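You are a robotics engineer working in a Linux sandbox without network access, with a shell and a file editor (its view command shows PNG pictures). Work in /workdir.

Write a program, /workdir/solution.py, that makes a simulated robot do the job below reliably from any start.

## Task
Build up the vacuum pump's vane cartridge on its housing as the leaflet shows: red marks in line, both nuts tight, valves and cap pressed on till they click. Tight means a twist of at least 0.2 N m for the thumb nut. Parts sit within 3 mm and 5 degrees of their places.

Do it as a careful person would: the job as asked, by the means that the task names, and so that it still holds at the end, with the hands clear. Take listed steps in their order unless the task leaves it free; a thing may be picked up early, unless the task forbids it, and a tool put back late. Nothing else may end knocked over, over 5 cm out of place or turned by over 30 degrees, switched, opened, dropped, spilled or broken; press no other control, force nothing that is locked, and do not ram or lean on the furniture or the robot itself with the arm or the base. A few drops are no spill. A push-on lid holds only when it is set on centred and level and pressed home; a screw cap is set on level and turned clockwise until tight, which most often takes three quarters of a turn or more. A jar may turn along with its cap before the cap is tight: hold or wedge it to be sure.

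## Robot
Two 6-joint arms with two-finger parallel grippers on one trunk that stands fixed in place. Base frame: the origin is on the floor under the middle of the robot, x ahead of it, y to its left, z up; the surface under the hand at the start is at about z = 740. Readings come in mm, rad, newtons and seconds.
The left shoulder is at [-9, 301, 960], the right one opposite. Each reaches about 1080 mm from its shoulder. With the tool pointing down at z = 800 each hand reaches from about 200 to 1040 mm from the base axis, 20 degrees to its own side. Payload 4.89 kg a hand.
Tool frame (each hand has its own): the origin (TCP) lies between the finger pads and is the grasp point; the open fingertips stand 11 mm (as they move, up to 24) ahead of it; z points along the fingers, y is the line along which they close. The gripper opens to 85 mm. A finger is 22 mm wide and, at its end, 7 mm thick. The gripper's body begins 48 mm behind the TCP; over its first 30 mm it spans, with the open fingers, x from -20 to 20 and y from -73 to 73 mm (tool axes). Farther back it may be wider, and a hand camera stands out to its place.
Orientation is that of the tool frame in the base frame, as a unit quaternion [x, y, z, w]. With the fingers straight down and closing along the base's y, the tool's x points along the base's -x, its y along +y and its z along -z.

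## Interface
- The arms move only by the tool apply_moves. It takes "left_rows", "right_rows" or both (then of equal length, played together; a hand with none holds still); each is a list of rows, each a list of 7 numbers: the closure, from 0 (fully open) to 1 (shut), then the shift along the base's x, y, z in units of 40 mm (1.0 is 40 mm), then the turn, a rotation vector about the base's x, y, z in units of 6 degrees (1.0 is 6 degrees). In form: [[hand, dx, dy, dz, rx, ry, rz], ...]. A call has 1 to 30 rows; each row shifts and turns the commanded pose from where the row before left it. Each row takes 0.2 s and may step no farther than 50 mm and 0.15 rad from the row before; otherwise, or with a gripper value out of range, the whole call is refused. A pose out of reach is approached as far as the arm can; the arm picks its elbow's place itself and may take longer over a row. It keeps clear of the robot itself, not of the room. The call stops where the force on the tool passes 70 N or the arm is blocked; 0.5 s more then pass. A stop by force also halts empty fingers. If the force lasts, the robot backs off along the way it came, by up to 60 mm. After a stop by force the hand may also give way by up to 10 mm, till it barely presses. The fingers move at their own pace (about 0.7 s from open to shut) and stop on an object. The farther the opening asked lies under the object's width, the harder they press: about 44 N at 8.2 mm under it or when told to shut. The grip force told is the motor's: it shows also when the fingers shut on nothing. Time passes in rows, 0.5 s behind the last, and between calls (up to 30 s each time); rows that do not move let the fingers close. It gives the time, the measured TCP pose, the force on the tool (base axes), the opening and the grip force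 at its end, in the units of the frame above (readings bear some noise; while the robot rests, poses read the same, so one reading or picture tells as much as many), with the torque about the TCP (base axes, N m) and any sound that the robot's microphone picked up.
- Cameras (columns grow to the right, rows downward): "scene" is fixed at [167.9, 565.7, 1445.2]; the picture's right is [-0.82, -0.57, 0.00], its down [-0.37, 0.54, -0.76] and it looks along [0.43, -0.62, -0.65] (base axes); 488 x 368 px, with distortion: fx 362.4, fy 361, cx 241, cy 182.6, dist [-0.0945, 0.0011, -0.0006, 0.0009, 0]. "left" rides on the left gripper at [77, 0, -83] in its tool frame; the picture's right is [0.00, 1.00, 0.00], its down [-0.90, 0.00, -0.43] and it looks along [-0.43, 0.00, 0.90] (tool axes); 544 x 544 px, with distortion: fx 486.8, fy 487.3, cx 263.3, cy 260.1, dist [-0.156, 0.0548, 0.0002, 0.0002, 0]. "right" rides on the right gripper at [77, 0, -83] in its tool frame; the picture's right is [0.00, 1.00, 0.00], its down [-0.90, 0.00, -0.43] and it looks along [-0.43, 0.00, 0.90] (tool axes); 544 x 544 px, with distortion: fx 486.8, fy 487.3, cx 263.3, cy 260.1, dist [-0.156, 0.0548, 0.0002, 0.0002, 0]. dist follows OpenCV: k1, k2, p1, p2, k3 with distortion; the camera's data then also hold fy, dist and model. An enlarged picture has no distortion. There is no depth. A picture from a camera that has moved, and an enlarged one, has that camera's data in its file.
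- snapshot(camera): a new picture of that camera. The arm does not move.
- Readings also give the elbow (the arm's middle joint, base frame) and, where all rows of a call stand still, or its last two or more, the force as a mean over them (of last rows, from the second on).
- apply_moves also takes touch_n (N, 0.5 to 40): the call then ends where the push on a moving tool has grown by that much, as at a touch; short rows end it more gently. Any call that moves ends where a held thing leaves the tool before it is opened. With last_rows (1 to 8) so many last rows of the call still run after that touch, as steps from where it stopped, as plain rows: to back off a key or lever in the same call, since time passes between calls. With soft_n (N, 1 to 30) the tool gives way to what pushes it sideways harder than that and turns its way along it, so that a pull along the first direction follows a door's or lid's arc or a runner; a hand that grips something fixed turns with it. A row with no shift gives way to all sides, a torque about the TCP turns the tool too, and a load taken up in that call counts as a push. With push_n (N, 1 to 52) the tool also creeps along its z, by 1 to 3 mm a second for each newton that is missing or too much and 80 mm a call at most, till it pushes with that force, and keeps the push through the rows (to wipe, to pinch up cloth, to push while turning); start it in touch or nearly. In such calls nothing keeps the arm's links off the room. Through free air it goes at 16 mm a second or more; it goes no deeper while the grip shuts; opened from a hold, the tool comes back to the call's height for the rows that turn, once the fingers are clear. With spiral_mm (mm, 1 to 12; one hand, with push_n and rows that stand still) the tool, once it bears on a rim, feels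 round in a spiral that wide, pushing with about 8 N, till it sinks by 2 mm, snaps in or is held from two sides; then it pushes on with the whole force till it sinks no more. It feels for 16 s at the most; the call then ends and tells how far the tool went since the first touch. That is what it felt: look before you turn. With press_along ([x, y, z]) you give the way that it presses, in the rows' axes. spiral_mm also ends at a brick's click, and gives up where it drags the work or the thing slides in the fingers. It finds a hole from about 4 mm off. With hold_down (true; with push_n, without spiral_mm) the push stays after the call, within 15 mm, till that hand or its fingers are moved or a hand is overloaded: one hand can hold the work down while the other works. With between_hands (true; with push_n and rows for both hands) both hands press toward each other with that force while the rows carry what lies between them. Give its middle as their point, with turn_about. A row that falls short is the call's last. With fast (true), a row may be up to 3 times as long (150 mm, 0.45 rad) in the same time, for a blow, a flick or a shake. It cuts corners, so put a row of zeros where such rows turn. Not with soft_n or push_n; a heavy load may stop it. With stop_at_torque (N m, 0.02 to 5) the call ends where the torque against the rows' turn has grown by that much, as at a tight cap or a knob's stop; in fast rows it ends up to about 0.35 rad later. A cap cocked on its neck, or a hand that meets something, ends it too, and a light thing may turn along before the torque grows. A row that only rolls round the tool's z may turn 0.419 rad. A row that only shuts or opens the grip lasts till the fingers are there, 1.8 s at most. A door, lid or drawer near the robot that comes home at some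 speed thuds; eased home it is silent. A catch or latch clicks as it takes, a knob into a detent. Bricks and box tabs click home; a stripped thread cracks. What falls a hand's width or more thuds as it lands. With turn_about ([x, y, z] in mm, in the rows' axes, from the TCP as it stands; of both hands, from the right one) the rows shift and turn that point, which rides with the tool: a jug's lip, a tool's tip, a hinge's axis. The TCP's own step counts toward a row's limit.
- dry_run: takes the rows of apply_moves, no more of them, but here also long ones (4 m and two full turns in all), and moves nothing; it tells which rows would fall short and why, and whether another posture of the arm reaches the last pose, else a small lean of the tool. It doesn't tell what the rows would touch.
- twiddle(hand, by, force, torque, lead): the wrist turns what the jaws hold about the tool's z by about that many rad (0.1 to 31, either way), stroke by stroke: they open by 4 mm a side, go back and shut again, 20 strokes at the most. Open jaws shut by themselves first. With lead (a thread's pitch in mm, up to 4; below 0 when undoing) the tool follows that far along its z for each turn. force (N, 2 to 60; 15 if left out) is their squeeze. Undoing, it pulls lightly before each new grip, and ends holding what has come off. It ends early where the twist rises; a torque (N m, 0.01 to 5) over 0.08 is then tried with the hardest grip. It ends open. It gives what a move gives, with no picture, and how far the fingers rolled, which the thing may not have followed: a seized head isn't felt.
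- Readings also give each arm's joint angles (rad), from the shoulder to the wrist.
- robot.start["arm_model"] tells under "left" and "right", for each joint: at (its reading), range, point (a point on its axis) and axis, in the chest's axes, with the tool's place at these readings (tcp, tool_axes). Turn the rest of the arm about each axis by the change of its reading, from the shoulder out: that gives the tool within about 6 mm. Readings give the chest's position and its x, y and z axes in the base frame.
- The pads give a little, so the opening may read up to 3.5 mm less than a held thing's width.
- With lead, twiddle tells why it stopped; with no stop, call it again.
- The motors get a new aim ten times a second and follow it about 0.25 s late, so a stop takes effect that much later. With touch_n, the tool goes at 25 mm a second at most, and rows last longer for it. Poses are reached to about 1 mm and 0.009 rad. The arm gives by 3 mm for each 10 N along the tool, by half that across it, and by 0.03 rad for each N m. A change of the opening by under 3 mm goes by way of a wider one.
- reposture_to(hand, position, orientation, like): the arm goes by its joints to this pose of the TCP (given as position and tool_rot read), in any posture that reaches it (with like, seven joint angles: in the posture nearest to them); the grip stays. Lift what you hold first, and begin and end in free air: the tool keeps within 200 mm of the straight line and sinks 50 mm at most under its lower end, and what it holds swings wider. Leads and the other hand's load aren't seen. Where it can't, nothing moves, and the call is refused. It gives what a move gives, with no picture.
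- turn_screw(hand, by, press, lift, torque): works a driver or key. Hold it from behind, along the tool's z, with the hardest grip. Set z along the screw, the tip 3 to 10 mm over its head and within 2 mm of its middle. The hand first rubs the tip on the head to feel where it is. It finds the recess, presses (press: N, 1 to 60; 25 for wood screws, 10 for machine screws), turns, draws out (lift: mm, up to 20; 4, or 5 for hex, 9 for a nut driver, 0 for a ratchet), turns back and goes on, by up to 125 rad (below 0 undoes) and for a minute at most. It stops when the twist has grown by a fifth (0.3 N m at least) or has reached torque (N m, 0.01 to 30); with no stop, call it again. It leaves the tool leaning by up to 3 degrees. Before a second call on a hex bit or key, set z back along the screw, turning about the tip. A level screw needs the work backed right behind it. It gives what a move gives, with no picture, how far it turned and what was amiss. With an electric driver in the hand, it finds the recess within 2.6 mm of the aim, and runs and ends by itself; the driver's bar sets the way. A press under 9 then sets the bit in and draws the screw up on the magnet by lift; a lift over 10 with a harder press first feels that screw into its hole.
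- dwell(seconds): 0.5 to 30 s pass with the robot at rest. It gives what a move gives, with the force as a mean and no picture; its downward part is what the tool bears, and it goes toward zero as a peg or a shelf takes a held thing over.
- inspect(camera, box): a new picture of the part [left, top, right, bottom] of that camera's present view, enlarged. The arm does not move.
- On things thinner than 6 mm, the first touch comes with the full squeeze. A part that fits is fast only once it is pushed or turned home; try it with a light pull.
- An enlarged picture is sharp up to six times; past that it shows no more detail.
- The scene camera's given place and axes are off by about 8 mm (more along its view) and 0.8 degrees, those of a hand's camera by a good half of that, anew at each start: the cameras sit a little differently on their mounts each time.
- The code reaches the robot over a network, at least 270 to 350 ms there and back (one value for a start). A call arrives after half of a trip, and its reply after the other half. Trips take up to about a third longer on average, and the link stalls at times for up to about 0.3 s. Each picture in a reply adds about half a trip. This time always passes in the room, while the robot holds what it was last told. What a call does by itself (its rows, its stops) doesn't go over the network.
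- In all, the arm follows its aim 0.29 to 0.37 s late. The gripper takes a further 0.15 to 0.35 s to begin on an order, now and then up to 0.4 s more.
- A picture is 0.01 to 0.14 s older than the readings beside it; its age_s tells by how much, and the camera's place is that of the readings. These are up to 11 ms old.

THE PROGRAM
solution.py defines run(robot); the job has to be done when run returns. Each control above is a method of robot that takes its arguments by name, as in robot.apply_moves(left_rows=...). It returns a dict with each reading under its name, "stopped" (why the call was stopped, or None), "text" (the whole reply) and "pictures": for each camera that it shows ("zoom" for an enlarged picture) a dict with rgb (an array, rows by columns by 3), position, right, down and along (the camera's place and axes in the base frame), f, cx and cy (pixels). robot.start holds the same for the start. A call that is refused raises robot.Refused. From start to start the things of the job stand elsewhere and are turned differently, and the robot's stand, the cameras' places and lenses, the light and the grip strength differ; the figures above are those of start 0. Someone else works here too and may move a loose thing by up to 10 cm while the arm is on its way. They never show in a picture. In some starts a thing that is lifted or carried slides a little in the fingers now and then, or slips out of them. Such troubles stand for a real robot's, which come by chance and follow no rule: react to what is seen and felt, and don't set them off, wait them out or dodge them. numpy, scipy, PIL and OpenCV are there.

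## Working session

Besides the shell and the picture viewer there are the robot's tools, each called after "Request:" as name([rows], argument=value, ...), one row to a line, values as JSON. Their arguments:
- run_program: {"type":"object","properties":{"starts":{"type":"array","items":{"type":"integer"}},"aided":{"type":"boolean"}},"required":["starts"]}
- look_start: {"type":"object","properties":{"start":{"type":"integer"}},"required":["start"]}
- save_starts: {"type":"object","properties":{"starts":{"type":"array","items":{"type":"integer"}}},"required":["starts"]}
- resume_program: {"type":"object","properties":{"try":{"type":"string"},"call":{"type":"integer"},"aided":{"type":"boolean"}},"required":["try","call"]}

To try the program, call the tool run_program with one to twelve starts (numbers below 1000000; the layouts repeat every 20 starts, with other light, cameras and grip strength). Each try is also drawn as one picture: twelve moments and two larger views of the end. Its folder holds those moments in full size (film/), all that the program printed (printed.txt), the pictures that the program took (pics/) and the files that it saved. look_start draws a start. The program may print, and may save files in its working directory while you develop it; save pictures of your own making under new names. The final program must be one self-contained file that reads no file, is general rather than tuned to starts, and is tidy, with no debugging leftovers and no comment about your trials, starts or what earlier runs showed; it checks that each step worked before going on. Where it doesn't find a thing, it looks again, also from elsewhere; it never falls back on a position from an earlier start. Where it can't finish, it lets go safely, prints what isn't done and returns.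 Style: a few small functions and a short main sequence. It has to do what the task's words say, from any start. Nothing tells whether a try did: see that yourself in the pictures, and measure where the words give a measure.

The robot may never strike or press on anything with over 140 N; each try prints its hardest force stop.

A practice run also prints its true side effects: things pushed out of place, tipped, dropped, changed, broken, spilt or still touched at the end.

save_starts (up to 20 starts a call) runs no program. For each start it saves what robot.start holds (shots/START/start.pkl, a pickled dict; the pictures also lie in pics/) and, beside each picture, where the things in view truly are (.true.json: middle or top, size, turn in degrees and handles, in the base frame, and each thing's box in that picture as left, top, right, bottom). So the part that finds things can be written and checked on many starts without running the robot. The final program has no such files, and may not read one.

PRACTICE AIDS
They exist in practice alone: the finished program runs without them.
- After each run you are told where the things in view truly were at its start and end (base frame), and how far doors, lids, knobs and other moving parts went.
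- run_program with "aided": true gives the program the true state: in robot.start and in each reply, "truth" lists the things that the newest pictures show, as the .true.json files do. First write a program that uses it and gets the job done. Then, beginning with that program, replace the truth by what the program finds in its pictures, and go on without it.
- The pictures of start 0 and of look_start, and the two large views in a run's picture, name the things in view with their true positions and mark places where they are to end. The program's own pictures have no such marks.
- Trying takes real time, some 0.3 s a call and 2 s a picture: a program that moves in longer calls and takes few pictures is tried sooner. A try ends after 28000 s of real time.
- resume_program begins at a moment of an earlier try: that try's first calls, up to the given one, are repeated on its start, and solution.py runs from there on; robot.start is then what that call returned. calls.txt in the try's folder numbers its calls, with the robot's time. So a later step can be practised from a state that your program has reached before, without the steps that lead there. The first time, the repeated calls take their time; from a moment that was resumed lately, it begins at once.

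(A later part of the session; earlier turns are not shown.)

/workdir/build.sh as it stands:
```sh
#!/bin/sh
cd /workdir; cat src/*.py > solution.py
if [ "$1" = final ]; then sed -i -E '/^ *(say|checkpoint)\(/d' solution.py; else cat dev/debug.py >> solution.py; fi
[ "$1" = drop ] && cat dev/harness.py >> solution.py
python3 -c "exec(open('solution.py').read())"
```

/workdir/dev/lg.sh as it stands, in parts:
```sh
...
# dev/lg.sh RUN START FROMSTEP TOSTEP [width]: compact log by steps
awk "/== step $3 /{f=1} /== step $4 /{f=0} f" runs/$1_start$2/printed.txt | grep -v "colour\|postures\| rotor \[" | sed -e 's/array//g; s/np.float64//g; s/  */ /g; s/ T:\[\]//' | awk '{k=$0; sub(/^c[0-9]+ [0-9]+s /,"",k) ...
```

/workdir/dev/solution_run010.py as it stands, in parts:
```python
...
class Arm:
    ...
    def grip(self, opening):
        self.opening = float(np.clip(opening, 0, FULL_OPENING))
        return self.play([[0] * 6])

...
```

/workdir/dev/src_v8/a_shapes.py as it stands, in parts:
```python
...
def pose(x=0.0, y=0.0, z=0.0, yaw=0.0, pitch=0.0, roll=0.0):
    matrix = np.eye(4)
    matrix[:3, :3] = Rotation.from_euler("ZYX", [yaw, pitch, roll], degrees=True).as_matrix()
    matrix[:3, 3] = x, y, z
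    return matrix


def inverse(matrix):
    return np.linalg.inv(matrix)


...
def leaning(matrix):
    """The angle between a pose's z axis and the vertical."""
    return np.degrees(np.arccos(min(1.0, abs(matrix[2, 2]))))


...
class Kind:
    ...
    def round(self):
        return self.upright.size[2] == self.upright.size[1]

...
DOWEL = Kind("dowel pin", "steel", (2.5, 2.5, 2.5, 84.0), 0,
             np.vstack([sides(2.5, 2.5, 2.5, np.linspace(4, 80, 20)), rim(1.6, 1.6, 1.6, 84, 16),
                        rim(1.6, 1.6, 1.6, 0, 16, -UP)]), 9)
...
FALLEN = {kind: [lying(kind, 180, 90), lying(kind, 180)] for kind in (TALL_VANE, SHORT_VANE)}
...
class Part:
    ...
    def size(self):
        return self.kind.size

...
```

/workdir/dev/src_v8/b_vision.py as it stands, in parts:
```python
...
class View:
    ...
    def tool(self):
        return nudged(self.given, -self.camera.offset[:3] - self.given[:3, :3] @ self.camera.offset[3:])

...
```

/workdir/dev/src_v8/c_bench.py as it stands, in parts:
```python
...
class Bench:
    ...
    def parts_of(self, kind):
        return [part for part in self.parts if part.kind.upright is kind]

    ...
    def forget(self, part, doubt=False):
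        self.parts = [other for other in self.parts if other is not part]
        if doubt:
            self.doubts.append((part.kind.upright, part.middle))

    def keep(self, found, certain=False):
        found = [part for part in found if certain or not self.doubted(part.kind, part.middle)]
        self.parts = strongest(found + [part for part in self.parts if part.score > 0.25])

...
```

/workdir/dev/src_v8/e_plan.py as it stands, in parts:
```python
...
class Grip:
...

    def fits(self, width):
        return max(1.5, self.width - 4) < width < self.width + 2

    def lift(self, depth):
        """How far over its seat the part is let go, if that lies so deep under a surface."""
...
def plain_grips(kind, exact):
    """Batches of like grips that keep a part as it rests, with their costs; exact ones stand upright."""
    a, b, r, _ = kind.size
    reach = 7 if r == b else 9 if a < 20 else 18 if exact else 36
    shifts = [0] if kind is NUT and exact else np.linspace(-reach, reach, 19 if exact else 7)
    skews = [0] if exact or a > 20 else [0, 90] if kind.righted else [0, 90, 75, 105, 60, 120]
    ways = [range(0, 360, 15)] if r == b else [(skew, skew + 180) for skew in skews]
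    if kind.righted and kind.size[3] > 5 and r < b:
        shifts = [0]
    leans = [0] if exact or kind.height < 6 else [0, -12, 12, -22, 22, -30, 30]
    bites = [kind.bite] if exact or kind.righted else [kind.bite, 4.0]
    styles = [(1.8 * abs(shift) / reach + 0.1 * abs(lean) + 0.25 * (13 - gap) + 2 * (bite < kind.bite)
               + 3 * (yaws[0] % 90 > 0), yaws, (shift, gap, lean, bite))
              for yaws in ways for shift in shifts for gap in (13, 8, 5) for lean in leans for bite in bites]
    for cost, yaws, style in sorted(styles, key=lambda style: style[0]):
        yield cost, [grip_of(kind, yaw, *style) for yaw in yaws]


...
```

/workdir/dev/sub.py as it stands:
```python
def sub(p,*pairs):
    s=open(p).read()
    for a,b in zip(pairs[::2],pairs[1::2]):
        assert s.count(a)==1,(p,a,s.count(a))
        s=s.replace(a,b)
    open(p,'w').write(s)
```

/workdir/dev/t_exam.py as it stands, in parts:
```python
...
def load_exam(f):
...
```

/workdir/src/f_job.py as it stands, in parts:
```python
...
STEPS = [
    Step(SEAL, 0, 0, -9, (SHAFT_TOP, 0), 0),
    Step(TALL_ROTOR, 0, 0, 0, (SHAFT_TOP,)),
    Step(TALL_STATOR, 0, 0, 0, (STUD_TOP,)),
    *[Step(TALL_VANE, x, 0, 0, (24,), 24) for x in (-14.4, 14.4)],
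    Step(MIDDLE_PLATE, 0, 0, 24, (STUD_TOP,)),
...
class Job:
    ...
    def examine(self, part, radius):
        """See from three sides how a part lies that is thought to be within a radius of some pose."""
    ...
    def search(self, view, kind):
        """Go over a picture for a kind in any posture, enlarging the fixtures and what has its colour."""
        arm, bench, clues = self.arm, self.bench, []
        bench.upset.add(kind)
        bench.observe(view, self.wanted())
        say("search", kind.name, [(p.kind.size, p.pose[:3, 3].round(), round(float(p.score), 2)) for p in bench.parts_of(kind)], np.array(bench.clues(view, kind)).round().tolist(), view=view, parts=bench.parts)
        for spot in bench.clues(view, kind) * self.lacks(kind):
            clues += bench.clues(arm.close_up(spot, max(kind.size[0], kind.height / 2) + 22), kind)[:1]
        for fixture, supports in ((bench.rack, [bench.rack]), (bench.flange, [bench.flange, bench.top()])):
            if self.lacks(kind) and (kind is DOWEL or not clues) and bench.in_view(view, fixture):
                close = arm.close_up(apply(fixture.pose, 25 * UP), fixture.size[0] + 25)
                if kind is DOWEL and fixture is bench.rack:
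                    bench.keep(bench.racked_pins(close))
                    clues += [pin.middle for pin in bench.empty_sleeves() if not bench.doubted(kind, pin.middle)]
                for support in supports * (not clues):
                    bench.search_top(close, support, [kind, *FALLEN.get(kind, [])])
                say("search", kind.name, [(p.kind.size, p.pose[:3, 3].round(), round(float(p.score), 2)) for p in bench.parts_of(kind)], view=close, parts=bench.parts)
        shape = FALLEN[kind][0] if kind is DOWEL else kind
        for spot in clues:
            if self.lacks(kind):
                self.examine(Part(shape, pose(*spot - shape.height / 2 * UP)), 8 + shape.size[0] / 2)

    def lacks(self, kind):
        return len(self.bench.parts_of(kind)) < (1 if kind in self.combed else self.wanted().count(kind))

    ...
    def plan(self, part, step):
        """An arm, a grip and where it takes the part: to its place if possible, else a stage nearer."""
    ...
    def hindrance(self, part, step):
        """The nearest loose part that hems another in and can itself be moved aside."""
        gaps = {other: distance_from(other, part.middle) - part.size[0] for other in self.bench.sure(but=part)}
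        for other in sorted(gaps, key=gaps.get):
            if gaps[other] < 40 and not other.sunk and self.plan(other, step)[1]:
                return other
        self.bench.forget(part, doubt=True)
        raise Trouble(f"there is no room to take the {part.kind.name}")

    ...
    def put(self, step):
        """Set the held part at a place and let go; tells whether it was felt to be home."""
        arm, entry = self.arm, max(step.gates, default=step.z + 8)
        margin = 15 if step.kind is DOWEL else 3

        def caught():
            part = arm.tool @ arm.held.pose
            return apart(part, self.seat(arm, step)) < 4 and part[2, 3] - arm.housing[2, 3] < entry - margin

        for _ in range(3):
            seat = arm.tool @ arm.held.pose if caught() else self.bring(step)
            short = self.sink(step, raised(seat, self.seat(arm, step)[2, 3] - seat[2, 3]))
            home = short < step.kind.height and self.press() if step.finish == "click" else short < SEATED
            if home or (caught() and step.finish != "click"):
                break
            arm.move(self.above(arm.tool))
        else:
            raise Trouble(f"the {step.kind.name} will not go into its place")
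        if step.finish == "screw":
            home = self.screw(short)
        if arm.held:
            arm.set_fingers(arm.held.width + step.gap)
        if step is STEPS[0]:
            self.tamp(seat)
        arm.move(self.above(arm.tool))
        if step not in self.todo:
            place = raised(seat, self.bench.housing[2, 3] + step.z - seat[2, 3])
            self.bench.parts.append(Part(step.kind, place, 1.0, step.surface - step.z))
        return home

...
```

```bash
cd /workdir && for d in runs/018_start158 runs/019_start178 runs/02[012]_start1[0-9]8 ; do k=${d##*start}; if [ $((k%20)) = 18 ]; then echo $d; grep -h -A4 "plan (6.25, 1.95, 0.5, 15.6) \[ *68" $d/printed.txt | sed -e 's/array//g; s/np.float64//g; s/  */ /g' | cut -c1-150 | grep -v " look " ; fi; done; sed -n 158,334p src/a_shapes.py
```

```text
runs/018_start158
c222 543s plan (6.25, 1.95, 0.5, 15.6) [ 682.02 -118.82 751.65] 118.41 right plain ((0.0), (-120.0)) 
c223 571s ! apply_moves stopped in row 9 (right hand): the force on the tool passed its limit at 70 N (the readings are from after the [] 
the right arm stopped in row 9 (right hand): the force on the tool passed its limit at 70 N (the readings are from after the stop); the commanded pose
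c223 571s recover [ 671.2 -118.1 849.6] 30.10 
c227 577s check short vane False [0.58 0.25 0.21] -0.47 0.69 [v18]
--
c291 758s plan (6.25, 1.95, 0.5, 15.6) [ 681.86 -118.66 751.65] -61.97 right plain ((0.0), (-120.0)) 
c300 803s gripped 3.80 room 1.34 grip [-7.33 0. 33.01] 12 25.41 slip [-0.1 -0.05 -0.11] 
the fingers missed the short vane
c300 803s recover [ 668.7 -117.6 782.4] 3.80 
runs/019_start178
c236 576s plan (6.25, 1.95, 0.5, 15.6) [ 682.44 -119.15 751.65] 117.86 right plain ((0.0), (-120.0)) 
c244 624s gripped 3.90 free 60 room 1.22 grip [-7.33 -0. 33.01] 12 25.41 slip [-0.5 -0.19 -0.74] 
the fingers missed the short vane
c244 624s recover [ 664.4 -119. 781.3] 3.90 
--
c270 692s plan (6.25, 1.95, 0.5, 15.6) [ 680.55 -120.38 751.65] 174.22 right plain ((0.0), (-120.0)) 
c275 725s gripped 4.00 free 60 room 2.65 grip [-7.33 0. 32.82] 12 16.90 slip [-0.08 0.2 0.79] 
c278 735s lowered -0.09 
c286 753s postures [(59, 0.88, 0), (1, 0.47, 57), (26, 0.59, 0), (-22, 0.21, 0), (-6, 0.3, 0)] 
runs/020_start118
runs/020_start178


@dataclass(eq=False)
class Kind:
    """A part's shape as it rests, upright or fallen."""
    name: str
    colour: str
    size: tuple             # half length, half width, corner radius, height
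    period: float           # the turn after which it looks the same; 0 for round parts
    edges: np.ndarray
    bite: float = 6.0       # how far the fingertips reach down its sides
    neck: float = 0.0       # the height below which it is too narrow to grip
    shell: np.ndarray = None  # edges that hold from all sides, if the others hold only from above
    righted: "Kind" = None  # what a fallen kind becomes by a quarter turn that lifts its x axis
    turn: np.ndarray = field(default_factory=pose)  # the upright part's pose in this frame

    @property
    def height(self):
        return self.size[3]

    @property
    def upright(self):
        return self.righted.upright if self.righted else self

    @property
    def round(self):
        return self.upright.size[2] == self.upright.size[1]

    @property
    def all_round(self):
        return self.edges if self.shell is None else self.shell

    def above(self, z):
        """The same kind with only those edges that lie over a height."""
        edges, shell = (some[some[:, 0, 2] > z] for some in (self.edges, self.all_round))
        return replace(self, edges=edges, shell=shell)


def round_kind(name, colour, r, height, foot, top, marks, rings, **rest):
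    """A round part, with marks on its top and rings of these radii on its underside."""
    edges = np.vstack([prism(r, r, r, foot, top, 40), *marks])
    shell = np.vstack([rim(r, r, r, top, 32), rim(r, r, r, foot, 32, -UP), sides(r, r, r, np.linspace(foot, top, 7)[1:-1]),
                       *marks, *[mark(0, 0, 0, ring, 32, face=-UP) for ring in rings]])
    return Kind(name, colour, (r, r, r, height), 0, edges, shell=shell, **rest)


def rotor_kind(name, height):
    r = 17.7
    body = prism(r, r, r, 0, height, 56)
    slots = [line((7.5 * sx, 2.5 * sy, height), (17 * sx, 2.5 * sy, height), 7) for sx in (-1, 1) for sy in (-1, 1)]
    edges = np.vstack([body[abs(body[:, 0, 1]) > 3], mark(0, 0, height, 0.2, 20, 5.55, 4.0), *slots])
    return Kind(name, "steel", (r, r, r, height), 180, edges, 12, shell=body)


def vane_kind(name, colour, height, bite):
    a, b = 6.25, 1.95
    shell = np.vstack([bevel(a, b, 0, -UP), bevel(a, b, height, UP), sides(a, b, 0.5, np.arange(2.3, height - 2, 1.57))])
    return Kind(name, colour, (a, b, 0.5, height), 180, prism(a, b, 0.5, 0.6, height - 1.2, 32), bite, shell=shell)


def lying(kind, period, yaw=0):
    """A kind on its side; with a yaw of 90, on its broad side."""
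    deep, wide = kind.size[1::-1] if yaw else kind.size[:2]
    turn = pose(-kind.height / 2, 0, deep, pitch=90) @ pose(yaw=yaw)
    return Kind(kind.name, kind.colour, (kind.height / 2, wide, 0.5, 2 * deep), period, moved(kind.all_round, turn),
                deep + 5, righted=kind, turn=turn)


def upside_down(side):
    kind = side.righted
    turn = pose(z=kind.height, pitch=180)
    return Kind(kind.name, kind.colour, kind.size, 0, moved(kind.all_round, turn), kind.height - 3, righted=side, turn=turn)


PLATE = (48.0, 29.0, 11.0)
SEAL = round_kind("shaft seal", "red", 11, 8, 0.25, 7.85, [mark(0, 0, 7.4, 6.6, 24)], [6.6], bite=4.5)
TALL_ROTOR, SHORT_ROTOR = rotor_kind("tall rotor", 23.8), rotor_kind("short rotor", 15.8)
TALL_STATOR, SHORT_STATOR = (Kind(name, "steel", (*PLATE, h), 360, plate_edges(h, mark(0, 3.3, h, 22.1, 32)), bite)
                             for name, h, bite in (("tall stator", 24.0, 16), ("short stator", 16.0, 13)))
TALL_VANE, SHORT_VANE = vane_kind("tall vane", "brown", 23.6, 12), vane_kind("short vane", "black", 15.6, 8.5)
MIDDLE_PLATE = Kind("middle plate", "steel", (*PLATE, 10.0), 360,
                    plate_edges(10, mark(0, 0, 10, 6.8, 16), mark(0, 22, 10, 2.75)), 8)
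COVER = Kind("end cover", "steel", (*PLATE, 12.0), 360,
             plate_edges(12, mark(0, 0, 17, 8.6, 12), mark(0, 0, 17, 6.8, 12),
                         *[mark(x, y, 18.3, 3) for x, y in NIPPLES]), 10)
DOWEL = Kind("dowel pin", "steel", (2.5, 2.5, 2.5, 84.0), 0,
             np.vstack([sides(2.5, 2.5, 2.5, np.linspace(4, 80, 20)), rim(1.6, 1.6, 1.6, 84, 16),
                        rim(1.6, 1.6, 1.6, 0, 16, -UP)]), 9)
COLLAR = round_kind("spacer collar", "black", 8, 10, 0.6, 9.5, [mark(0, 0, 10.1, 3.95, 16)], [3.95], bite=8)
NUT = round_kind("thumb nut", "brass", 12.45, 15, 5, 14.5, [mark(0, 0, 15.2, 3.95, 16)], [3.95, 6.7], bite=9, neck=5)
CAP = round_kind("bearing cap", "blue", 12.15, 12, 0.2, 11.2, [], [10.45], bite=8)
VALVE = round_kind("exhaust valve", "green", 7, 12, 0.35, 11.3, [], [4.3], bite=6)

FALLEN = {kind: [lying(kind, 180, 90), lying(kind, 180)] for kind in (TALL_VANE, SHORT_VANE)}
FALLEN |= {kind: [lying(kind, 180)] for kind in (SEAL, TALL_ROTOR, SHORT_ROTOR, DOWEL, COLLAR)}
FALLEN |= {kind: [side := lying(kind, 360), upside_down(side)] for kind in (NUT, CAP, VALVE)}

HOUSING = Kind("housing", "steel", (*PLATE, 0.0), 360,
               np.vstack([rim(48, 29, 11, 0, 96), mark(0, 0, 0, 11.65, 32),
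                          *[mark(x, y, 0, 3.1, 16) for x, y in DOWEL_HOLES],
                          *[mark(x, y, STUD_TOP, 2.0) for x, y in STUDS],
                          *[moved(sides(2.85, 2.85, 2.85, np.linspace(5, 80, 12)), pose(x, y)) for x, y in STUDS]]))
RACK = Kind("rack", "steel", (75.0, 34.0, 0.5, RACK_HEIGHT), 360,
            np.vstack([rim(75, 34, 0.5, RACK_HEIGHT, 96), *[mark(x, y, SLEEVE_TOP, 6) for x, y in SLEEVES],
                       *[mark(x, y, RACK_HEIGHT, 0.2, 12, 7, 2.5) for x, y in SLOTS]]))


@dataclass(eq=False)
class Part:
    kind: Kind
    pose: np.ndarray
    score: float = 1.0
    sunk: float = 0.0  # how deep it stands in a hole or slot; a trace, if a stud keeps it upright

    @property
    def size(self):
        return self.kind.size

    @property
    def middle(self):
        return apply(self.pose, self.kind.height / 2 * UP)

    @property
    def tilted(self):
        return rise(self) > 0.4 or leaning(self.pose) > 4

    @property
    def body(self):
        """The part in the frame that it has when it stands upright."""
        return Part(self.kind.upright, self.pose @ self.kind.turn)


@dataclass(eq=False)
class Solid:
    """Something to keep clear of: a rounded box that reaches down from its top without end."""
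    pose: np.ndarray
    size: tuple


def post(frame, x, y, radius, height):
    return Solid(frame @ pose(x, y), (radius, radius, radius, height))


def rise(solid):
    """How far the highest corner of a leaning solid's top lies over the top's middle."""
    return abs(solid.pose[2, :2]) @ solid.size[:2]


def top_of(solid):
    return solid.pose[2, 3] + solid.size[3] + rise(solid)


def distance_outside(size, points):
    """Signed distance in plan from a rounded rectangle."""
    a, b, r = size[:3]
    dx, dy = abs(points[..., 0]) - a + r, abs(points[..., 1]) - b + r
    return np.hypot(np.maximum(dx, 0), np.maximum(dy, 0)) + np.minimum(np.maximum(dx, dy), 0) - r


def distance_from(solid, points):
    local = apply(inverse(solid.pose), points)
    return np.maximum(distance_outside(solid.size, local), local[..., 2] - solid.size[3])


def surround(solid, margin, z, count=32):
    return apply(solid.pose, outline(*[max(v + margin, 0.1) for v in solid.size[:3]], count)[0] + z * UP)


def stacked(first, second):
    """Whether either one is high enough to rest on the other."""
    return abs(first.pose[2, 3] - second.pose[2, 3]) > max(6, min(first, second, key=top_of).size[3] - 2)


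def overlap(first, second):
    """Whether either one reaches well into the other."""
    return any(distance_outside(one.size, apply(inverse(one.pose), surround(other, -3.5, 0))).min() < 1.5
               for one, other in ((first, second), (second, first)))
```

```bash
cd /workdir && export OMP_NUM_THREADS=1 OPENBLAS_NUM_THREADS=1; cat dev/t_explan.py; cat dev/harness.py; grep -n "def restore" -B2 -A40 dev/debug.py | head -90
```

```text
import sys,os
src=open('/workdir/dev/t_exam.py').read().split("if __name__")[0]; exec(src)
for f in sorted(glob.glob('/workdir/runs/'+sys.argv[1]+'/e*.pkl')):
    if len(sys.argv)>2 and not _re.search(sys.argv[2],f): continue
    j,part,radius,seen,truth,views=load_exam(f); b=j.bench; c='/tmp/seen_'+f.split('runs/')[1].replace('/','_')
    if os.path.exists(c): seen=_unpack(pickle.load(open(c,'rb')))
    else:
        seen=b.make_out(views,part.kind.upright,part.middle,radius,part)
        if seen.score<0.55 and seen.kind.upright is DOWEL: seen=max([b.make_out(views,DOWEL,p.middle,29) for p in b.empty_sleeves()]+[seen],key=lambda p:p.score)
        pickle.dump(_pack(seen),open(c,'wb'))
    ts=near_truth(truth,seen.middle); t=ts[0] if ts else None
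    head=f"{f.split('/')[-2][-2:]} {f[-8:-4]} {part.kind.name[:10]:10} {seen.score:.2f} h{seen.kind.height:4.1f} lean{leaning(seen.pose):3.0f} {seen.middle.round()} e{np.linalg.norm(seen.middle-t['centre']) if t and t['name']==seen.kind.name else -1:.1f}"
    if seen.score<0.55: print(head); continue
    b.forget(part); b.keep([seen]); 
    step=[s for s in STEPS if s.kind is seen.kind.upright][0]
    t0=time.time(); arm,grip,goal=j.plan(seen,step)
    if grip and goal is step and not grip.turned and not seen.tilted and '-a' not in sys.argv: continue
    if grip: what=f"{'turn' if grip.turned else 'plain'} lean{leaning(grip.pose):.0f} gap{grip.opened-grip.width:.0f} {'direct' if goal is step else 'aside'}"
    else:
        way=best_drag(arm,seen,b.obstacles(but=seen)); what='DRAG '+str(way[1].round()) if way else 'NONE'
    print(head,arm.side,what,f'{time.time()-t0:.0f}s',flush=True)

# ---- dev only: drop parts on purpose and try to stand them up again
def _truth(name):
    return [(t["centre"], t.get("tilt")) for t in (_SPY[0].truth or []) if t["name"] == name]
def _drop(job, step, rng):
    arm = job.arm
    _, seat = best_setting(arm, arm.held, step, job.seat(arm, step), job.bench.obstacles())
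    start, end = job.above(arm.tool), job.above(arm.held.tool(seat))
    rows, at = [], arm.tool
    for p in (start, job.refuge(start), job.refuge(end)):
        if not np.allclose(at, p, rtol=0, atol=[0.02, 0.02, 0.02, 3]): rows += arm.rows(at, p, 45) + [STILL]; at = p
    k = int(rng.integers(2 if step.kind is DOWEL else 1, 6)); rows = (rows + [STILL] * 10)[:k + 2] + [STILL] * 2
    g = [arm.opening] * k + [arm.held.width + 4] * 4
    arm.note(job.robot.apply_moves(**{arm.side + "_rows": [[float(v) for v in (1 - w / FULL_OPENING, *r)] for w, r in zip(g, rows)]}))
    arm.held = None; say("DROPPED", step.kind.name, k, arm.tool[:3, 3])
_real_run = _run
def _run(robot):
    if not robot.start.get("truth"): return _real_run(robot)
    job = Job(robot); job.explore(); b = job.bench
    rng = np.random.default_rng(int(robot.start["left_position"][0] * 10))
    picks = list(rng.permutation(TESTS))
    for i in picks:
        if _T[0] > LIMIT: break
        step = STEPS[i]; checkpoint(job); say("== TEST", step.kind.name); t0 = _T[0]
        b.built = b.built[:1]
        b.bumps, b.doubts, b.upset = [], [], set()
        job.todo = [s for s in STEPS if s.kind is not step.kind] + [step] * max(1, len(b.parts_of(step.kind)))
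        dropped, troubled, result, others = False, False, "FAILED", []
        _pick, _locate = Job.pick, Job.locate
        class Ready(Exception): pass
        def locate(self, kind):
            part = _locate(self, kind)
            mine = [p for p in b.parts_of(kind) if not any(overlap(p, o) for o in others)]
            if dropped and not mine: raise Missing("only its sibling is found")
            return max(mine, key=lambda p: p.score) if dropped else part
        def pick(self, part, grip):
            if dropped and grip.carried.kind is step.kind and not grip.turned and (leaning(grip.pose) < 1 and not part.tilted):
                self.arm.opening = grip.opened; tool = grip.tool(part.pose)
                self.look_closely(part, raised(tool, part.kind.bite + 21)); raise Ready()
            _pick(self, part, grip)
        Job.pick, Job.locate = pick, locate
        for attempt in range(10):
            try:
                if _T[0] - t0 > 450 or _T[0] > LIMIT + 250: result = "TIMEOUT"; break
                if troubled:
                    if not job.arm.held: job.arm.set_fingers(max(job.arm.opening, job.arm.width + 5))
                    job.arm.move(job.above(job.arm.tool))
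                    if job.arm.held: job.set_aside()
                troubled = False
                goal = job.fetch(step)
                if goal and not dropped:
                    others = list(b.parts_of(step.kind)); _drop(job, goal, rng); dropped = troubled = True; b.upset.add(step.kind)
                elif goal is step: say("could go in directly"); job.set_aside()
                elif goal: job.put(goal)
            except Ready: result = "OK"; break
            except Trouble as trouble:
                print(trouble); troubled = True; b.upset.add(step.kind)
            except Missing as trouble:
                result = "MISSING"; break
            except Exception:
                traceback.print_exc(file=sys.stdout); result = "CRASH"; break
        Job.pick, Job.locate = _pick, _locate
        say("RESULT", step.kind.name, result, int(_T[0] - t0), _truth(step.kind.name))
        try:
            if job.arm.held: job.set_aside()
            job.arm.move(job.above(job.arm.tool))
        except Trouble as trouble: print(trouble)
    job.withdraw()
TESTS, LIMIT = [0, 1, 3, 3, 3, 6, 8, 8, 8, 10, 11, 13, 15, 17, 18], 1050
49-    pickle.dump(state, open(f"state_{_CALLS[0]:04d}.pkl", "wb"))
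50-    if job.todo and not job.arm.held: say("== step", len(STEPS) - len(job.todo), job.todo[0].kind.name)
51:def restore(job, state):
52-    job.bench = Bench.__new__(Bench); vars(job.bench).update({k: _unpack(v) for k, v in state["bench"].items()})
53-    job.todo, job.arm = STEPS[len(STEPS) - state["todo"]:], job.arms[state["arm"]]
54-    for a, (cam, a.housing, a.opening, held, a.lens, a.base) in zip(job.arms, state["arms"]):
55-        vars(a.camera).update(cam); a.camera.offset = np.r_[a.camera.offset, 0, 0, 0][:6]; a.held = _unpack(held)
56-class _Spy:
57-    def __init__(s, robot): s.r = robot; s.start = robot.start; s.Refused = robot.Refused; s.truth = None; _SPY.append(s)
58-    def __getattr__(s, name):
59-        def call(**a):
60-            _CALLS[0] += 1
61-            r = getattr(s.r, name)(**a)
62-            _T[0] = r.get("t", _T[0])
63-            heard = [(k, v) for k, v in r.items() if "sound" in k or "heard" in k]
64-            if (r.get("stopped") and "as much as was asked" not in r["stopped"]) or heard: say("  !", name, (r.get("stopped") or "")[:110], heard)
65-            if r.get("truth"): s.truth = r["truth"]
66-            return r
67-        return call
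68-_calibrate, _NCAL = calibrate, [0]
69-def calibrate(views, *rest):
70-    _NCAL[0] += 1
71-    pickle.dump(([(v.picture, v.camera.offset) for v in views], rest), open(f"cal{_NCAL[0]}.pkl", "wb"))
72-    return _calibrate(views, *rest)
73-STATE = None
74-_run = run
75-def run(robot):
76-    t = time.process_time()
77-    if STATE:
78-        robot.start["pictures"] = {"left": None, "right": None}
79-        def explore(job): restore(job, pickle.loads(zlib.decompress(base64.b64decode(STATE)))); resumed(job)
80-        Job.explore = explore
81-    try: _run(_Spy(robot))
82-    except Exception: traceback.print_exc(file=sys.stdout)
83-    say("cpu", time.process_time() - t)
84-    print("." * 1100)
85-def resumed(job): pass
```

```bash
cd /workdir && export OMP_NUM_THREADS=1 OPENBLAS_NUM_THREADS=1; cat > /tmp/p.py <<'E'
import sys
exec(open('/workdir/dev/t_exam.py').read().split("if __name__")[0])
for n in sys.argv[2:]:
    j,part,radius,seen,truth,views=load_exam(f'/workdir/runs/{sys.argv[1]}/e{int(n):04d}.pkl'); b=j.bench
    b.forget(part); b.keep([seen],True)
    step=[s for s in STEPS if s.kind is seen.kind.upright][0]
    t0=time.time(); arm,grip,goal=j.plan(seen,step)
    print(n,seen.kind.size,(inverse(b.floor)@seen.pose).round(2).tolist(), grip and (grip.width,grip.opened,leaning(grip.pose),grip.pose[:3,3].round(1),leaning(grip.tool(seen.pose)),bool(grip.turned)),round(time.time()-t0))
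E
python3 /tmp/p.py 023_start218 217 236 379 400 414 448
```

```text
217 (6.25, 1.95, 0.5, 15.6) [[-0.89, 0.45, 0.0, 9.06], [-0.45, -0.89, 0.0, -33.77], [0.0, 0.0, 1.0, 12.0], [0.0, 0.0, 0.0, 1.0]] (np.float64(12.409292143521043), np.float64(25.409292143521043), np.float64(11.999999999999925), array([-7.3, -0. , 33. ]), np.float64(12.000000000000108), False) 5
236 (7.8, 1.95, 0.5, 12.5) [[0.37, -0.93, 0.0, 11.69], [0.93, 0.37, 0.0, -35.53], [0.0, 0.0, 1.0, 12.0], [0.0, 0.0, 0.0, 1.0]] None 1
379 (6.25, 1.95, 0.5, 15.6) [[-0.65, 0.67, -0.35, 11.8], [-0.76, -0.6, 0.27, -38.64], [-0.03, 0.44, 0.9, 12.5], [0.0, 0.0, 0.0, 1.0]] None 28
400 (7.8, 6.25, 0.5, 3.9) [[-0.54, -0.84, 0.0, 8.92], [0.84, -0.54, 0.0, -39.37], [0.0, 0.0, 1.0, 12.0], [0.0, 0.0, 0.0, 1.0]] None 1
414 (6.25, 1.95, 0.5, 15.6) [[-0.86, 0.07, -0.51, 11.43], [-0.36, -0.8, 0.49, -54.3], [-0.37, 0.6, 0.71, 2.52], [0.0, 0.0, 0.0, 1.0]] (np.float64(12.858722233121595), np.float64(25.858722233121597), np.float64(29.999999999999993), array([-4.2,  0. , 34.8]), np.float64(31.253242946198164), False) 6
448 (7.8, 6.25, 0.5, 3.9) [[0.51, 0.86, 0.04, 7.4], [-0.5, 0.34, -0.8, -48.77], [-0.7, 0.39, 0.6, 6.64], [0.0, 0.0, 0.0, 1.0]] None 1
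```

```bash
cd /workdir && export OMP_NUM_THREADS=1 OPENBLAS_NUM_THREADS=1; rm -rf dev/src_v9; cp -r src dev/src_v9; python3 - <<'E'
exec(open('dev/sub.py').read())
sub('src/e_plan.py',
'''    def fits(self, width):
        return max(1.5, self.width - 4) < width < self.width + 2
''','''    def fits(self, width):
        """Whether fingers that stand so wide hold the part; gripped askew, it may swing to its narrow way."""
        return max(1.5, min(self.width, 2 * self.kind.size[1]) - 4) < width < self.width + 2
''',
'''[0, 90] if kind.righted else [0, 90, 75, 105, 60, 120]''','''[0, 90] if b > 2 else [0, 90, 15, -15, 75, 105, 60, 120]''',
'''    if kind.righted and kind.size[3] > 5 and r < b:
''','''    if kind.round and r < b:
''')
sub('src/f_job.py',
'''        shape = FALLEN[kind][0] if kind is DOWEL else kind
''','''        for part in bench.parts_of(kind):
            if part.score < 0.7 and not self.lacks(kind):
                self.examine(part, 8)
        shape = FALLEN[kind][0] if kind is DOWEL else kind
''',
'''        self.bench.forget(part, doubt=True)
        arm.opening = 0.0''','''        self.bench.forget(part, doubt=part.score < 0.9)
        arm.opening = 0.0''',
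'''Part(step.kind, place, 1.0, step.surface - step.z))''','''Part(step.kind, place, 0.65, step.surface - step.z))''')
E
python3 /tmp/p.py 023_start218 217 236 379 400 414 448 | cut -c1-30,130-; grep -n "score" src/f_job.py | grep -v "say(" | cut -c1-150
```

```text
217 (6.25, 1.95, 0.5, 15.6) [[(np.float64(12.409292143521043), np.float64(25.409292143521043), np.float64(11.999999999999925), array([-7.3, -0. , 33. ]), np.float64(12.000000000000108), False) 6
236 (7.8, 1.95, 0.5, 12.5) [[0p.float64(7.579942954735101), np.float64(20.579942954735102), np.float64(11.999999999999988), array([-8.1, -0. , 29.4]), np.float64(12.000000000000078), False) 4
379 (6.25, 1.95, 0.5, 15.6) [[.0]] None 37
400 (7.8, 6.25, 0.5, 3.9) [[-0ne 1
414 (6.25, 1.95, 0.5, 15.6) [[.0]] (np.float64(12.858722233121595), np.float64(25.858722233121597), np.float64(29.999999999999993), array([-4.2,  0. , 34.8]), np.float64(31.253242946198164), False) 8
448 (7.8, 6.25, 0.5, 3.9) [[0.ne 1
100:        if found.score < 0.5:
152:        seen = bench.make_out(views, part.kind.upright, part.middle, radius, part) if views else replace(part, score=0)
154:        confirmed = seen.score >= 0.55 and seen.kind.upright is part.kind.upright
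156:        if seen.score >= 0.55:
157:            bench.keep([seen := replace(seen, score=max(seen.score, 0.7))], certain=seen.score > 0.7)
191:            if part.score < 0.7 and not self.lacks(kind):
210:                return max(bench.parts_of(kind), key=lambda part: part.score + overlap(part, bench.top()))
249:        if (step.kind in self.bench.upset or part.score < 0.7) and not part.sunk:
302:                if rival.score > max(0.5, seen.score + 0.1):
306:        if seen.score < 0.42:
343:        self.bench.forget(part, doubt=part.score < 0.9)
361:        if seen.score > 0.4:
477:        there = seen.score > 0.5 and height > -SEATED and shows(view, seen, seat)
```

```bash
cd /workdir && export OMP_NUM_THREADS=1 OPENBLAS_NUM_THREADS=1; python3 - <<'E'
exec(open('dev/sub.py').read())
sub('src/f_job.py','if part.score < 0.7 and not self.lacks(kind):','if part.score < 0.7 and not part.sunk and not self.lacks(kind):')
E
./build.sh && timeout 500 python3 dev/t_mock.py 9 2>&1 | tail -5 | cut -c1-200
```

```text
thumb nut right 73s 11 cpu 0.1
bearing cap right 28s 12 cpu 0.1
exhaust valve right 24s 12 cpu 1.7
exhaust valve right 27s 12 cpu 3.8
694.8000000000037 242
```

Request:
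run_program(starts=[238,258,225,226,227,228,230,231,233,239,240,242])

```text
start 238: the program ran to its end; ended at 1398 s after 481 calls; force stops 0; side effects: none; picture: runs/024_start238/film.png
truly, at the start (base frame, mm): shaft seal middle [578.0, -449.0, 744.0], turned 147.0 degrees; tall rotor middle [683.0, 130.0, 752.0], turned 30.0 degrees; tall stator middle [750.0, 41.0, 752.0], turned 171.0 degrees; tall vane middle [728.0, -256.0, 764.0], turned -90.0 degrees; tall vane middle [728.0, -292.0, 764.0], turned -90.0 degrees; short rotor middle [555.0, 134.0, 748.0], turned 113.0 degrees; short stator middle [483.0, -75.0, 748.0], turned -99.0 degrees; short vane middle [517.0, -194.0, 748.0], turned 174.0 degrees; short vane middle [682.0, -119.0, 760.0], turned -63.0 degrees; middle plate middle [786.0, 277.0, 745.0], turned 7.0 degrees; end cover middle [384.0, -22.0, 749.0], turned 91.0 degrees; dowel pin middle [764.0, -274.0, 794.0], turned -90.0 degrees; spacer collar middle [569.0, -266.0, 745.0], turned 137.0 degrees; dowel pin middle [764.0, -346.0, 794.0], turned -90.0 degrees; spacer collar middle [780.0, -183.0, 745.0], turned -118.0 degrees; thumb nut middle [424.0, -231.0, 747.0], turned 51.0 degrees
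truly, at the end (base frame, mm): tall stator middle [716.0, -110.0, 792.0], turned -90.0 degrees; short rotor middle [716.0, -110.0, 822.0], turned 90.0 degrees; short stator middle [716.0, -110.0, 822.0], turned -90.0 degrees; middle plate middle [716.0, -110.0, 809.0], turned -90.0 degrees; end cover middle [716.0, -110.0, 839.0], turned -90.0 degrees; dowel pin middle [695.0, -84.0, 810.0], turned -70.0 degrees; spacer collar middle [716.0, -148.0, 847.0], turned 147.0 degrees; dowel pin middle [696.0, -136.0, 810.0], turned -81.0 degrees; spacer collar middle [716.0, -73.0, 847.0], turned -111.0 degrees; thumb nut middle [716.0, -147.0, 859.0], turned 22.0 degrees; exhaust valve middle [735.0, -127.0, 848.0], turned -68.0 degrees; thumb nut middle [716.0, -73.0, 859.0], turned -16.0 degrees; exhaust valve middle [735.0, -93.0, 848.0], turned -62.0 degrees; bearing cap middle [716.0, -110.0, 848.0], turned 77.0 degrees; spreader disc middle [576.0, 350.0, 745.0], turned -90.0 degrees; paper cartridge middle [676.0, 350.0, 766.0], turned -90.0 degrees
ered 1.00 
c433 1299s   ! apply_moves  [('heard', 'snap')] 
c433 1299s pressed 22 865.80 True 
c437 1308s check bearing cap True [0.46 0.26 0.19] 0.00 0.96 [v40]
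c437 1308s rotor [-0.07  0.48] -0.52 
c437 1308s == step 18 exhaust valve 
c439 1316s plan (7, 7, 7, 12) [ 693.84 -268.79  739.09] -0.00 right plain direct 
c441 1320s look exhaust valve 12 right [ 693.84 -268.79  739.09] [-0.05  0.28  0.  ] 0.90 [v41]
c449 1332s gripped 13.80 free 10 room 1.88 grip [ 7.  -0.  30.2] 0 22.00 slip [ 0.04 -0.28  0.61] 
c455 1346s off by [-0.79  0.15  0.14] [-0.34  0.34 -0.12] 
c456 1348s lowered 0.90 
c457 1350s   ! apply_moves  [('heard', 'snap')] 
c457 1350s pressed 22 871.30 True 
c461 1357s check exhaust valve True [0.37 0.25 0.14] 0.00 0.80 [v42]
c461 1357s rotor [-0.07  0.48] -0.52 
c461 1357s == step 19 exhaust valve 
c463 1362s plan (7, 7, 7, 12) [ 683.67 -226.83  739.09] -0.00 right plain direct 
c465 1366s look exhaust valve 12 right [ 683.67 -226.83  739.09] [ 0.68 -0.01  0.  ] 0.96 [v43]
c469 1372s gripped 13.50 free 0 room 6.00 grip [ 7.   0.  30.2] 0 27.00 slip [-0.73  0.06  0.12] 
c474 1382s off by [-0.08 -0.25  0.09] [-0.34 -0.13  0.38] 
c475 1384s lowered 0.60 
c476 1387s   ! apply_moves  [('heard', 'snap')] 
c476 1387s pressed 22 869.60 True 
c480 1393s check exhaust valve True [0.34 0.34 0.37] 0.00 0.83 [v44]
c480 1393s rotor [-0.07  0.48] -0.52 
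c481 1398s cpu 43.95 
............................................................................................................................................................................................................................................................................................................................................................................................................................................................................................................................................................................................................................................................................................................................................................................................................................................................................................................................................................................................................................................................................................................................................

start 258: the program ran to its end; ended at 1657 s after 591 calls; force stops 0; side effects: none; picture: runs/024_start258/film.png
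truly, at the start (base frame, mm): shaft seal middle [578.0, -449.0, 744.0], turned 147.0 degrees; tall rotor middle [683.0, 130.0, 752.0], turned 30.0 degrees; tall stator middle [750.0, 41.0, 752.0], turned 171.0 degrees; tall vane middle [728.0, -256.0, 764.0], turned -90.0 degrees; tall vane middle [728.0, -292.0, 764.0], turned -90.0 degrees; short rotor middle [555.0, 134.0, 748.0], turned 113.0 degrees; short stator middle [483.0, -75.0, 748.0], turned -99.0 degrees; short vane middle [517.0, -194.0, 748.0], turned 174.0 degrees; short vane middle [682.0, -119.0, 760.0], turned -63.0 degrees; middle plate middle [786.0, 277.0, 745.0], turned 7.0 degrees; end cover middle [384.0, -22.0, 749.0], turned 91.0 degrees; dowel pin middle [764.0, -274.0, 794.0], turned -90.0 degrees; spacer collar middle [569.0, -266.0, 745.0], turned 137.0 degrees; dowel pin middle [764.0, -346.0, 794.0], turned -90.0 degrees; spacer collar middle [780.0, -183.0, 745.0], turned -118.0 degrees; thumb nut middle [425.0, -231.0, 747.0], turned 51.0 degrees
truly, at the end (base frame, mm): tall stator middle [716.0, -110.0, 792.0], turned -90.0 degrees; short stator middle [716.0, -110.0, 822.0], turned -90.0 degrees; middle plate middle [716.0, -110.0, 809.0], turned -90.0 degrees; end cover middle [716.0, -110.0, 839.0], turned -90.0 degrees; dowel pin middle [695.0, -84.0, 810.0], turned -72.0 degrees; spacer collar middle [716.0, -73.0, 847.0], turned 137.0 degrees; dowel pin middle [696.0, -136.0, 810.0], turned -92.0 degrees; spacer collar middle [716.0, -147.0, 847.0], turned -103.0 degrees; thumb nut middle [716.0, -147.0, 859.0], turned 137.0 degrees; exhaust valve middle [735.0, -127.0, 848.0], turned -71.0 degrees; thumb nut middle [716.0, -73.0, 859.0], turned -16.0 degrees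; exhaust valve middle [735.0, -93.0, 848.0], turned -62.0 degrees; bearing cap middle [716.0, -110.0, 848.0], turned 78.0 degrees; spreader disc middle [576.0, 350.0, 745.0], turned -90.0 degrees; brass strainer middle [576.0, 445.0, 745.0], turned -90.0 degrees; paper cartridge middle [676.0, 350.0, 766.0], turned -90.0 degrees
cap True [-0.13 -0.47  0.23] 0.00 0.95 [v57]
c548 1559s rotor [ 0.23 -0.31] 0.24 
c548 1559s == step 18 exhaust valve 
c550 1567s plan (7, 7, 7, 12) [ 694.16 -268.69  739.68] -0.00 right plain direct 
c552 1571s look exhaust valve 12 right [ 694.16 -268.69  739.68] [-0.25  0.31  0.  ] 0.83 [v58]
c560 1583s gripped 14.00 free 10 room 2.44 grip [ 7.  -0.  30.2] 0 22.00 slip [-0.52  0.19  0.82] 
c563 1593s off by [ 0.24  0.2  -0.58] [ 0.34  0.11 -0.29] 
c564 1595s lowered 4.20 
c565 1602s wiggled [0.2  0.08 1.  ] [ 0.34  0.11 -0.29] 
c566 1604s   ! apply_moves  [('heard', 'snap')] 
c566 1604s pressed 22 872.70 True 
c570 1610s check exhaust valve True [ 0.09 -0.09 -0.08] 0.00 0.95 [v59]
c570 1610s rotor [ 0.23 -0.31] 0.24 
c570 1610s == step 19 exhaust valve 
c572 1615s plan (7, 7, 7, 12) [ 683.82 -226.1   739.68] -0.00 right plain direct 
c574 1619s look exhaust valve 12 right [ 683.82 -226.1   739.68] [ 0.3  -0.21  0.  ] 0.97 [v60]
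c577 1624s gripped 13.70 free 0 room 6.00 grip [ 7.   0.  30.2] 0 27.00 slip [ 0.28  0.49 -0.48] 
c583 1636s off by [0.97 0.28 0.  ] [-0.11 -0.    0.1 ] 
c584 1637s lowered 5.30 
c585 1644s wiggled [-0.03 -0.15  0.1 ] [-0.23  0.1   0.1 ] 
c586 1646s   ! apply_moves  [('heard', 'snap')] 
c586 1646s pressed 22 867.30 True 
c590 1652s check exhaust valve True [ 0.34 -0.12 -0.32] 0.00 0.94 [v61]
c590 1652s rotor [ 0.23 -0.31] 0.24 
c591 1657s cpu 59.01 
............................................................................................................................................................................................................................................................................................................................................................................................................................................................................................................................................................................................................................................................................................................................................................................................................................................................................................................................................................................................................................................................................................................................................

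start 225: the program ran to its end; ended at 1289 s after 446 calls; force stops 0; side effects: none; picture: runs/024_start225/film.png
truly, at the start (base frame, mm): shaft seal middle [625.0, -279.0, 744.0], turned 165.0 degrees; tall rotor middle [519.0, 7.0, 752.0], turned -121.0 degrees; tall stator middle [631.0, 125.0, 752.0], turned -7.0 degrees; tall vane middle [728.0, -206.0, 764.0], turned -90.0 degrees; tall vane middle [728.0, -242.0, 764.0], turned -90.0 degrees; short rotor middle [612.0, -72.0, 748.0], turned 9.0 degrees; short stator middle [440.0, -101.0, 748.0], turned -138.0 degrees; short vane middle [603.0, -442.0, 748.0], turned -41.0 degrees; short vane middle [490.0, -384.0, 748.0], turned -5.0 degrees; middle plate middle [745.0, 113.0, 745.0], turned -75.0 degrees; end cover middle [546.0, -163.0, 749.0], turned 96.0 degrees; dowel pin middle [764.0, -224.0, 794.0], turned -90.0 degrees; spacer collar middle [577.0, -11.0, 745.0], turned -177.0 degrees; dowel pin middle [764.0, -296.0, 794.0], turned -90.0 degrees; spacer collar middle [617.0, -209.0, 745.0], turned 32.0 degrees; thumb nut middle [917.0, -351.0, 747.0], turned -124.0 degrees
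truly, at the end (base frame, mm): tall stator middle [716.0, -59.0, 792.0], turned -90.0 degrees; short rotor middle [716.0, -60.0, 822.0], turned 89.0 degrees; short stator middle [716.0, -60.0, 822.0], turned -90.0 degrees; middle plate middle [716.0, -60.0, 809.0], turned -90.0 degrees; end cover middle [716.0, -60.0, 839.0], turned -90.0 degrees; dowel pin middle [695.0, -34.0, 810.0], turned -70.0 degrees; spacer collar middle [716.0, -97.0, 847.0], turned 162.0 degrees; dowel pin middle [696.0, -86.0, 810.0], turned -68.0 degrees; spacer collar middle [716.0, -23.0, 847.0], turned 47.0 degrees; thumb nut middle [716.0, -97.0, 859.0], turned -116.0 degrees; exhaust valve middle [735.0, -43.0, 848.0], turned -129.0 degrees; thumb nut middle [716.0, -23.0, 859.0], turned -180.0 degrees; exhaust valve middle [735.0, -77.0, 848.0], turned 105.0 degrees; bearing cap middle [716.0, -60.0, 848.0], turned 158.0 degrees; spreader disc middle [576.0, 400.0, 745.0], turned -90.0 degrees; brass strainer middle [576.0, 495.0, 745.0], turned -90.0 degrees
1204s pressed 22 869.20 True 
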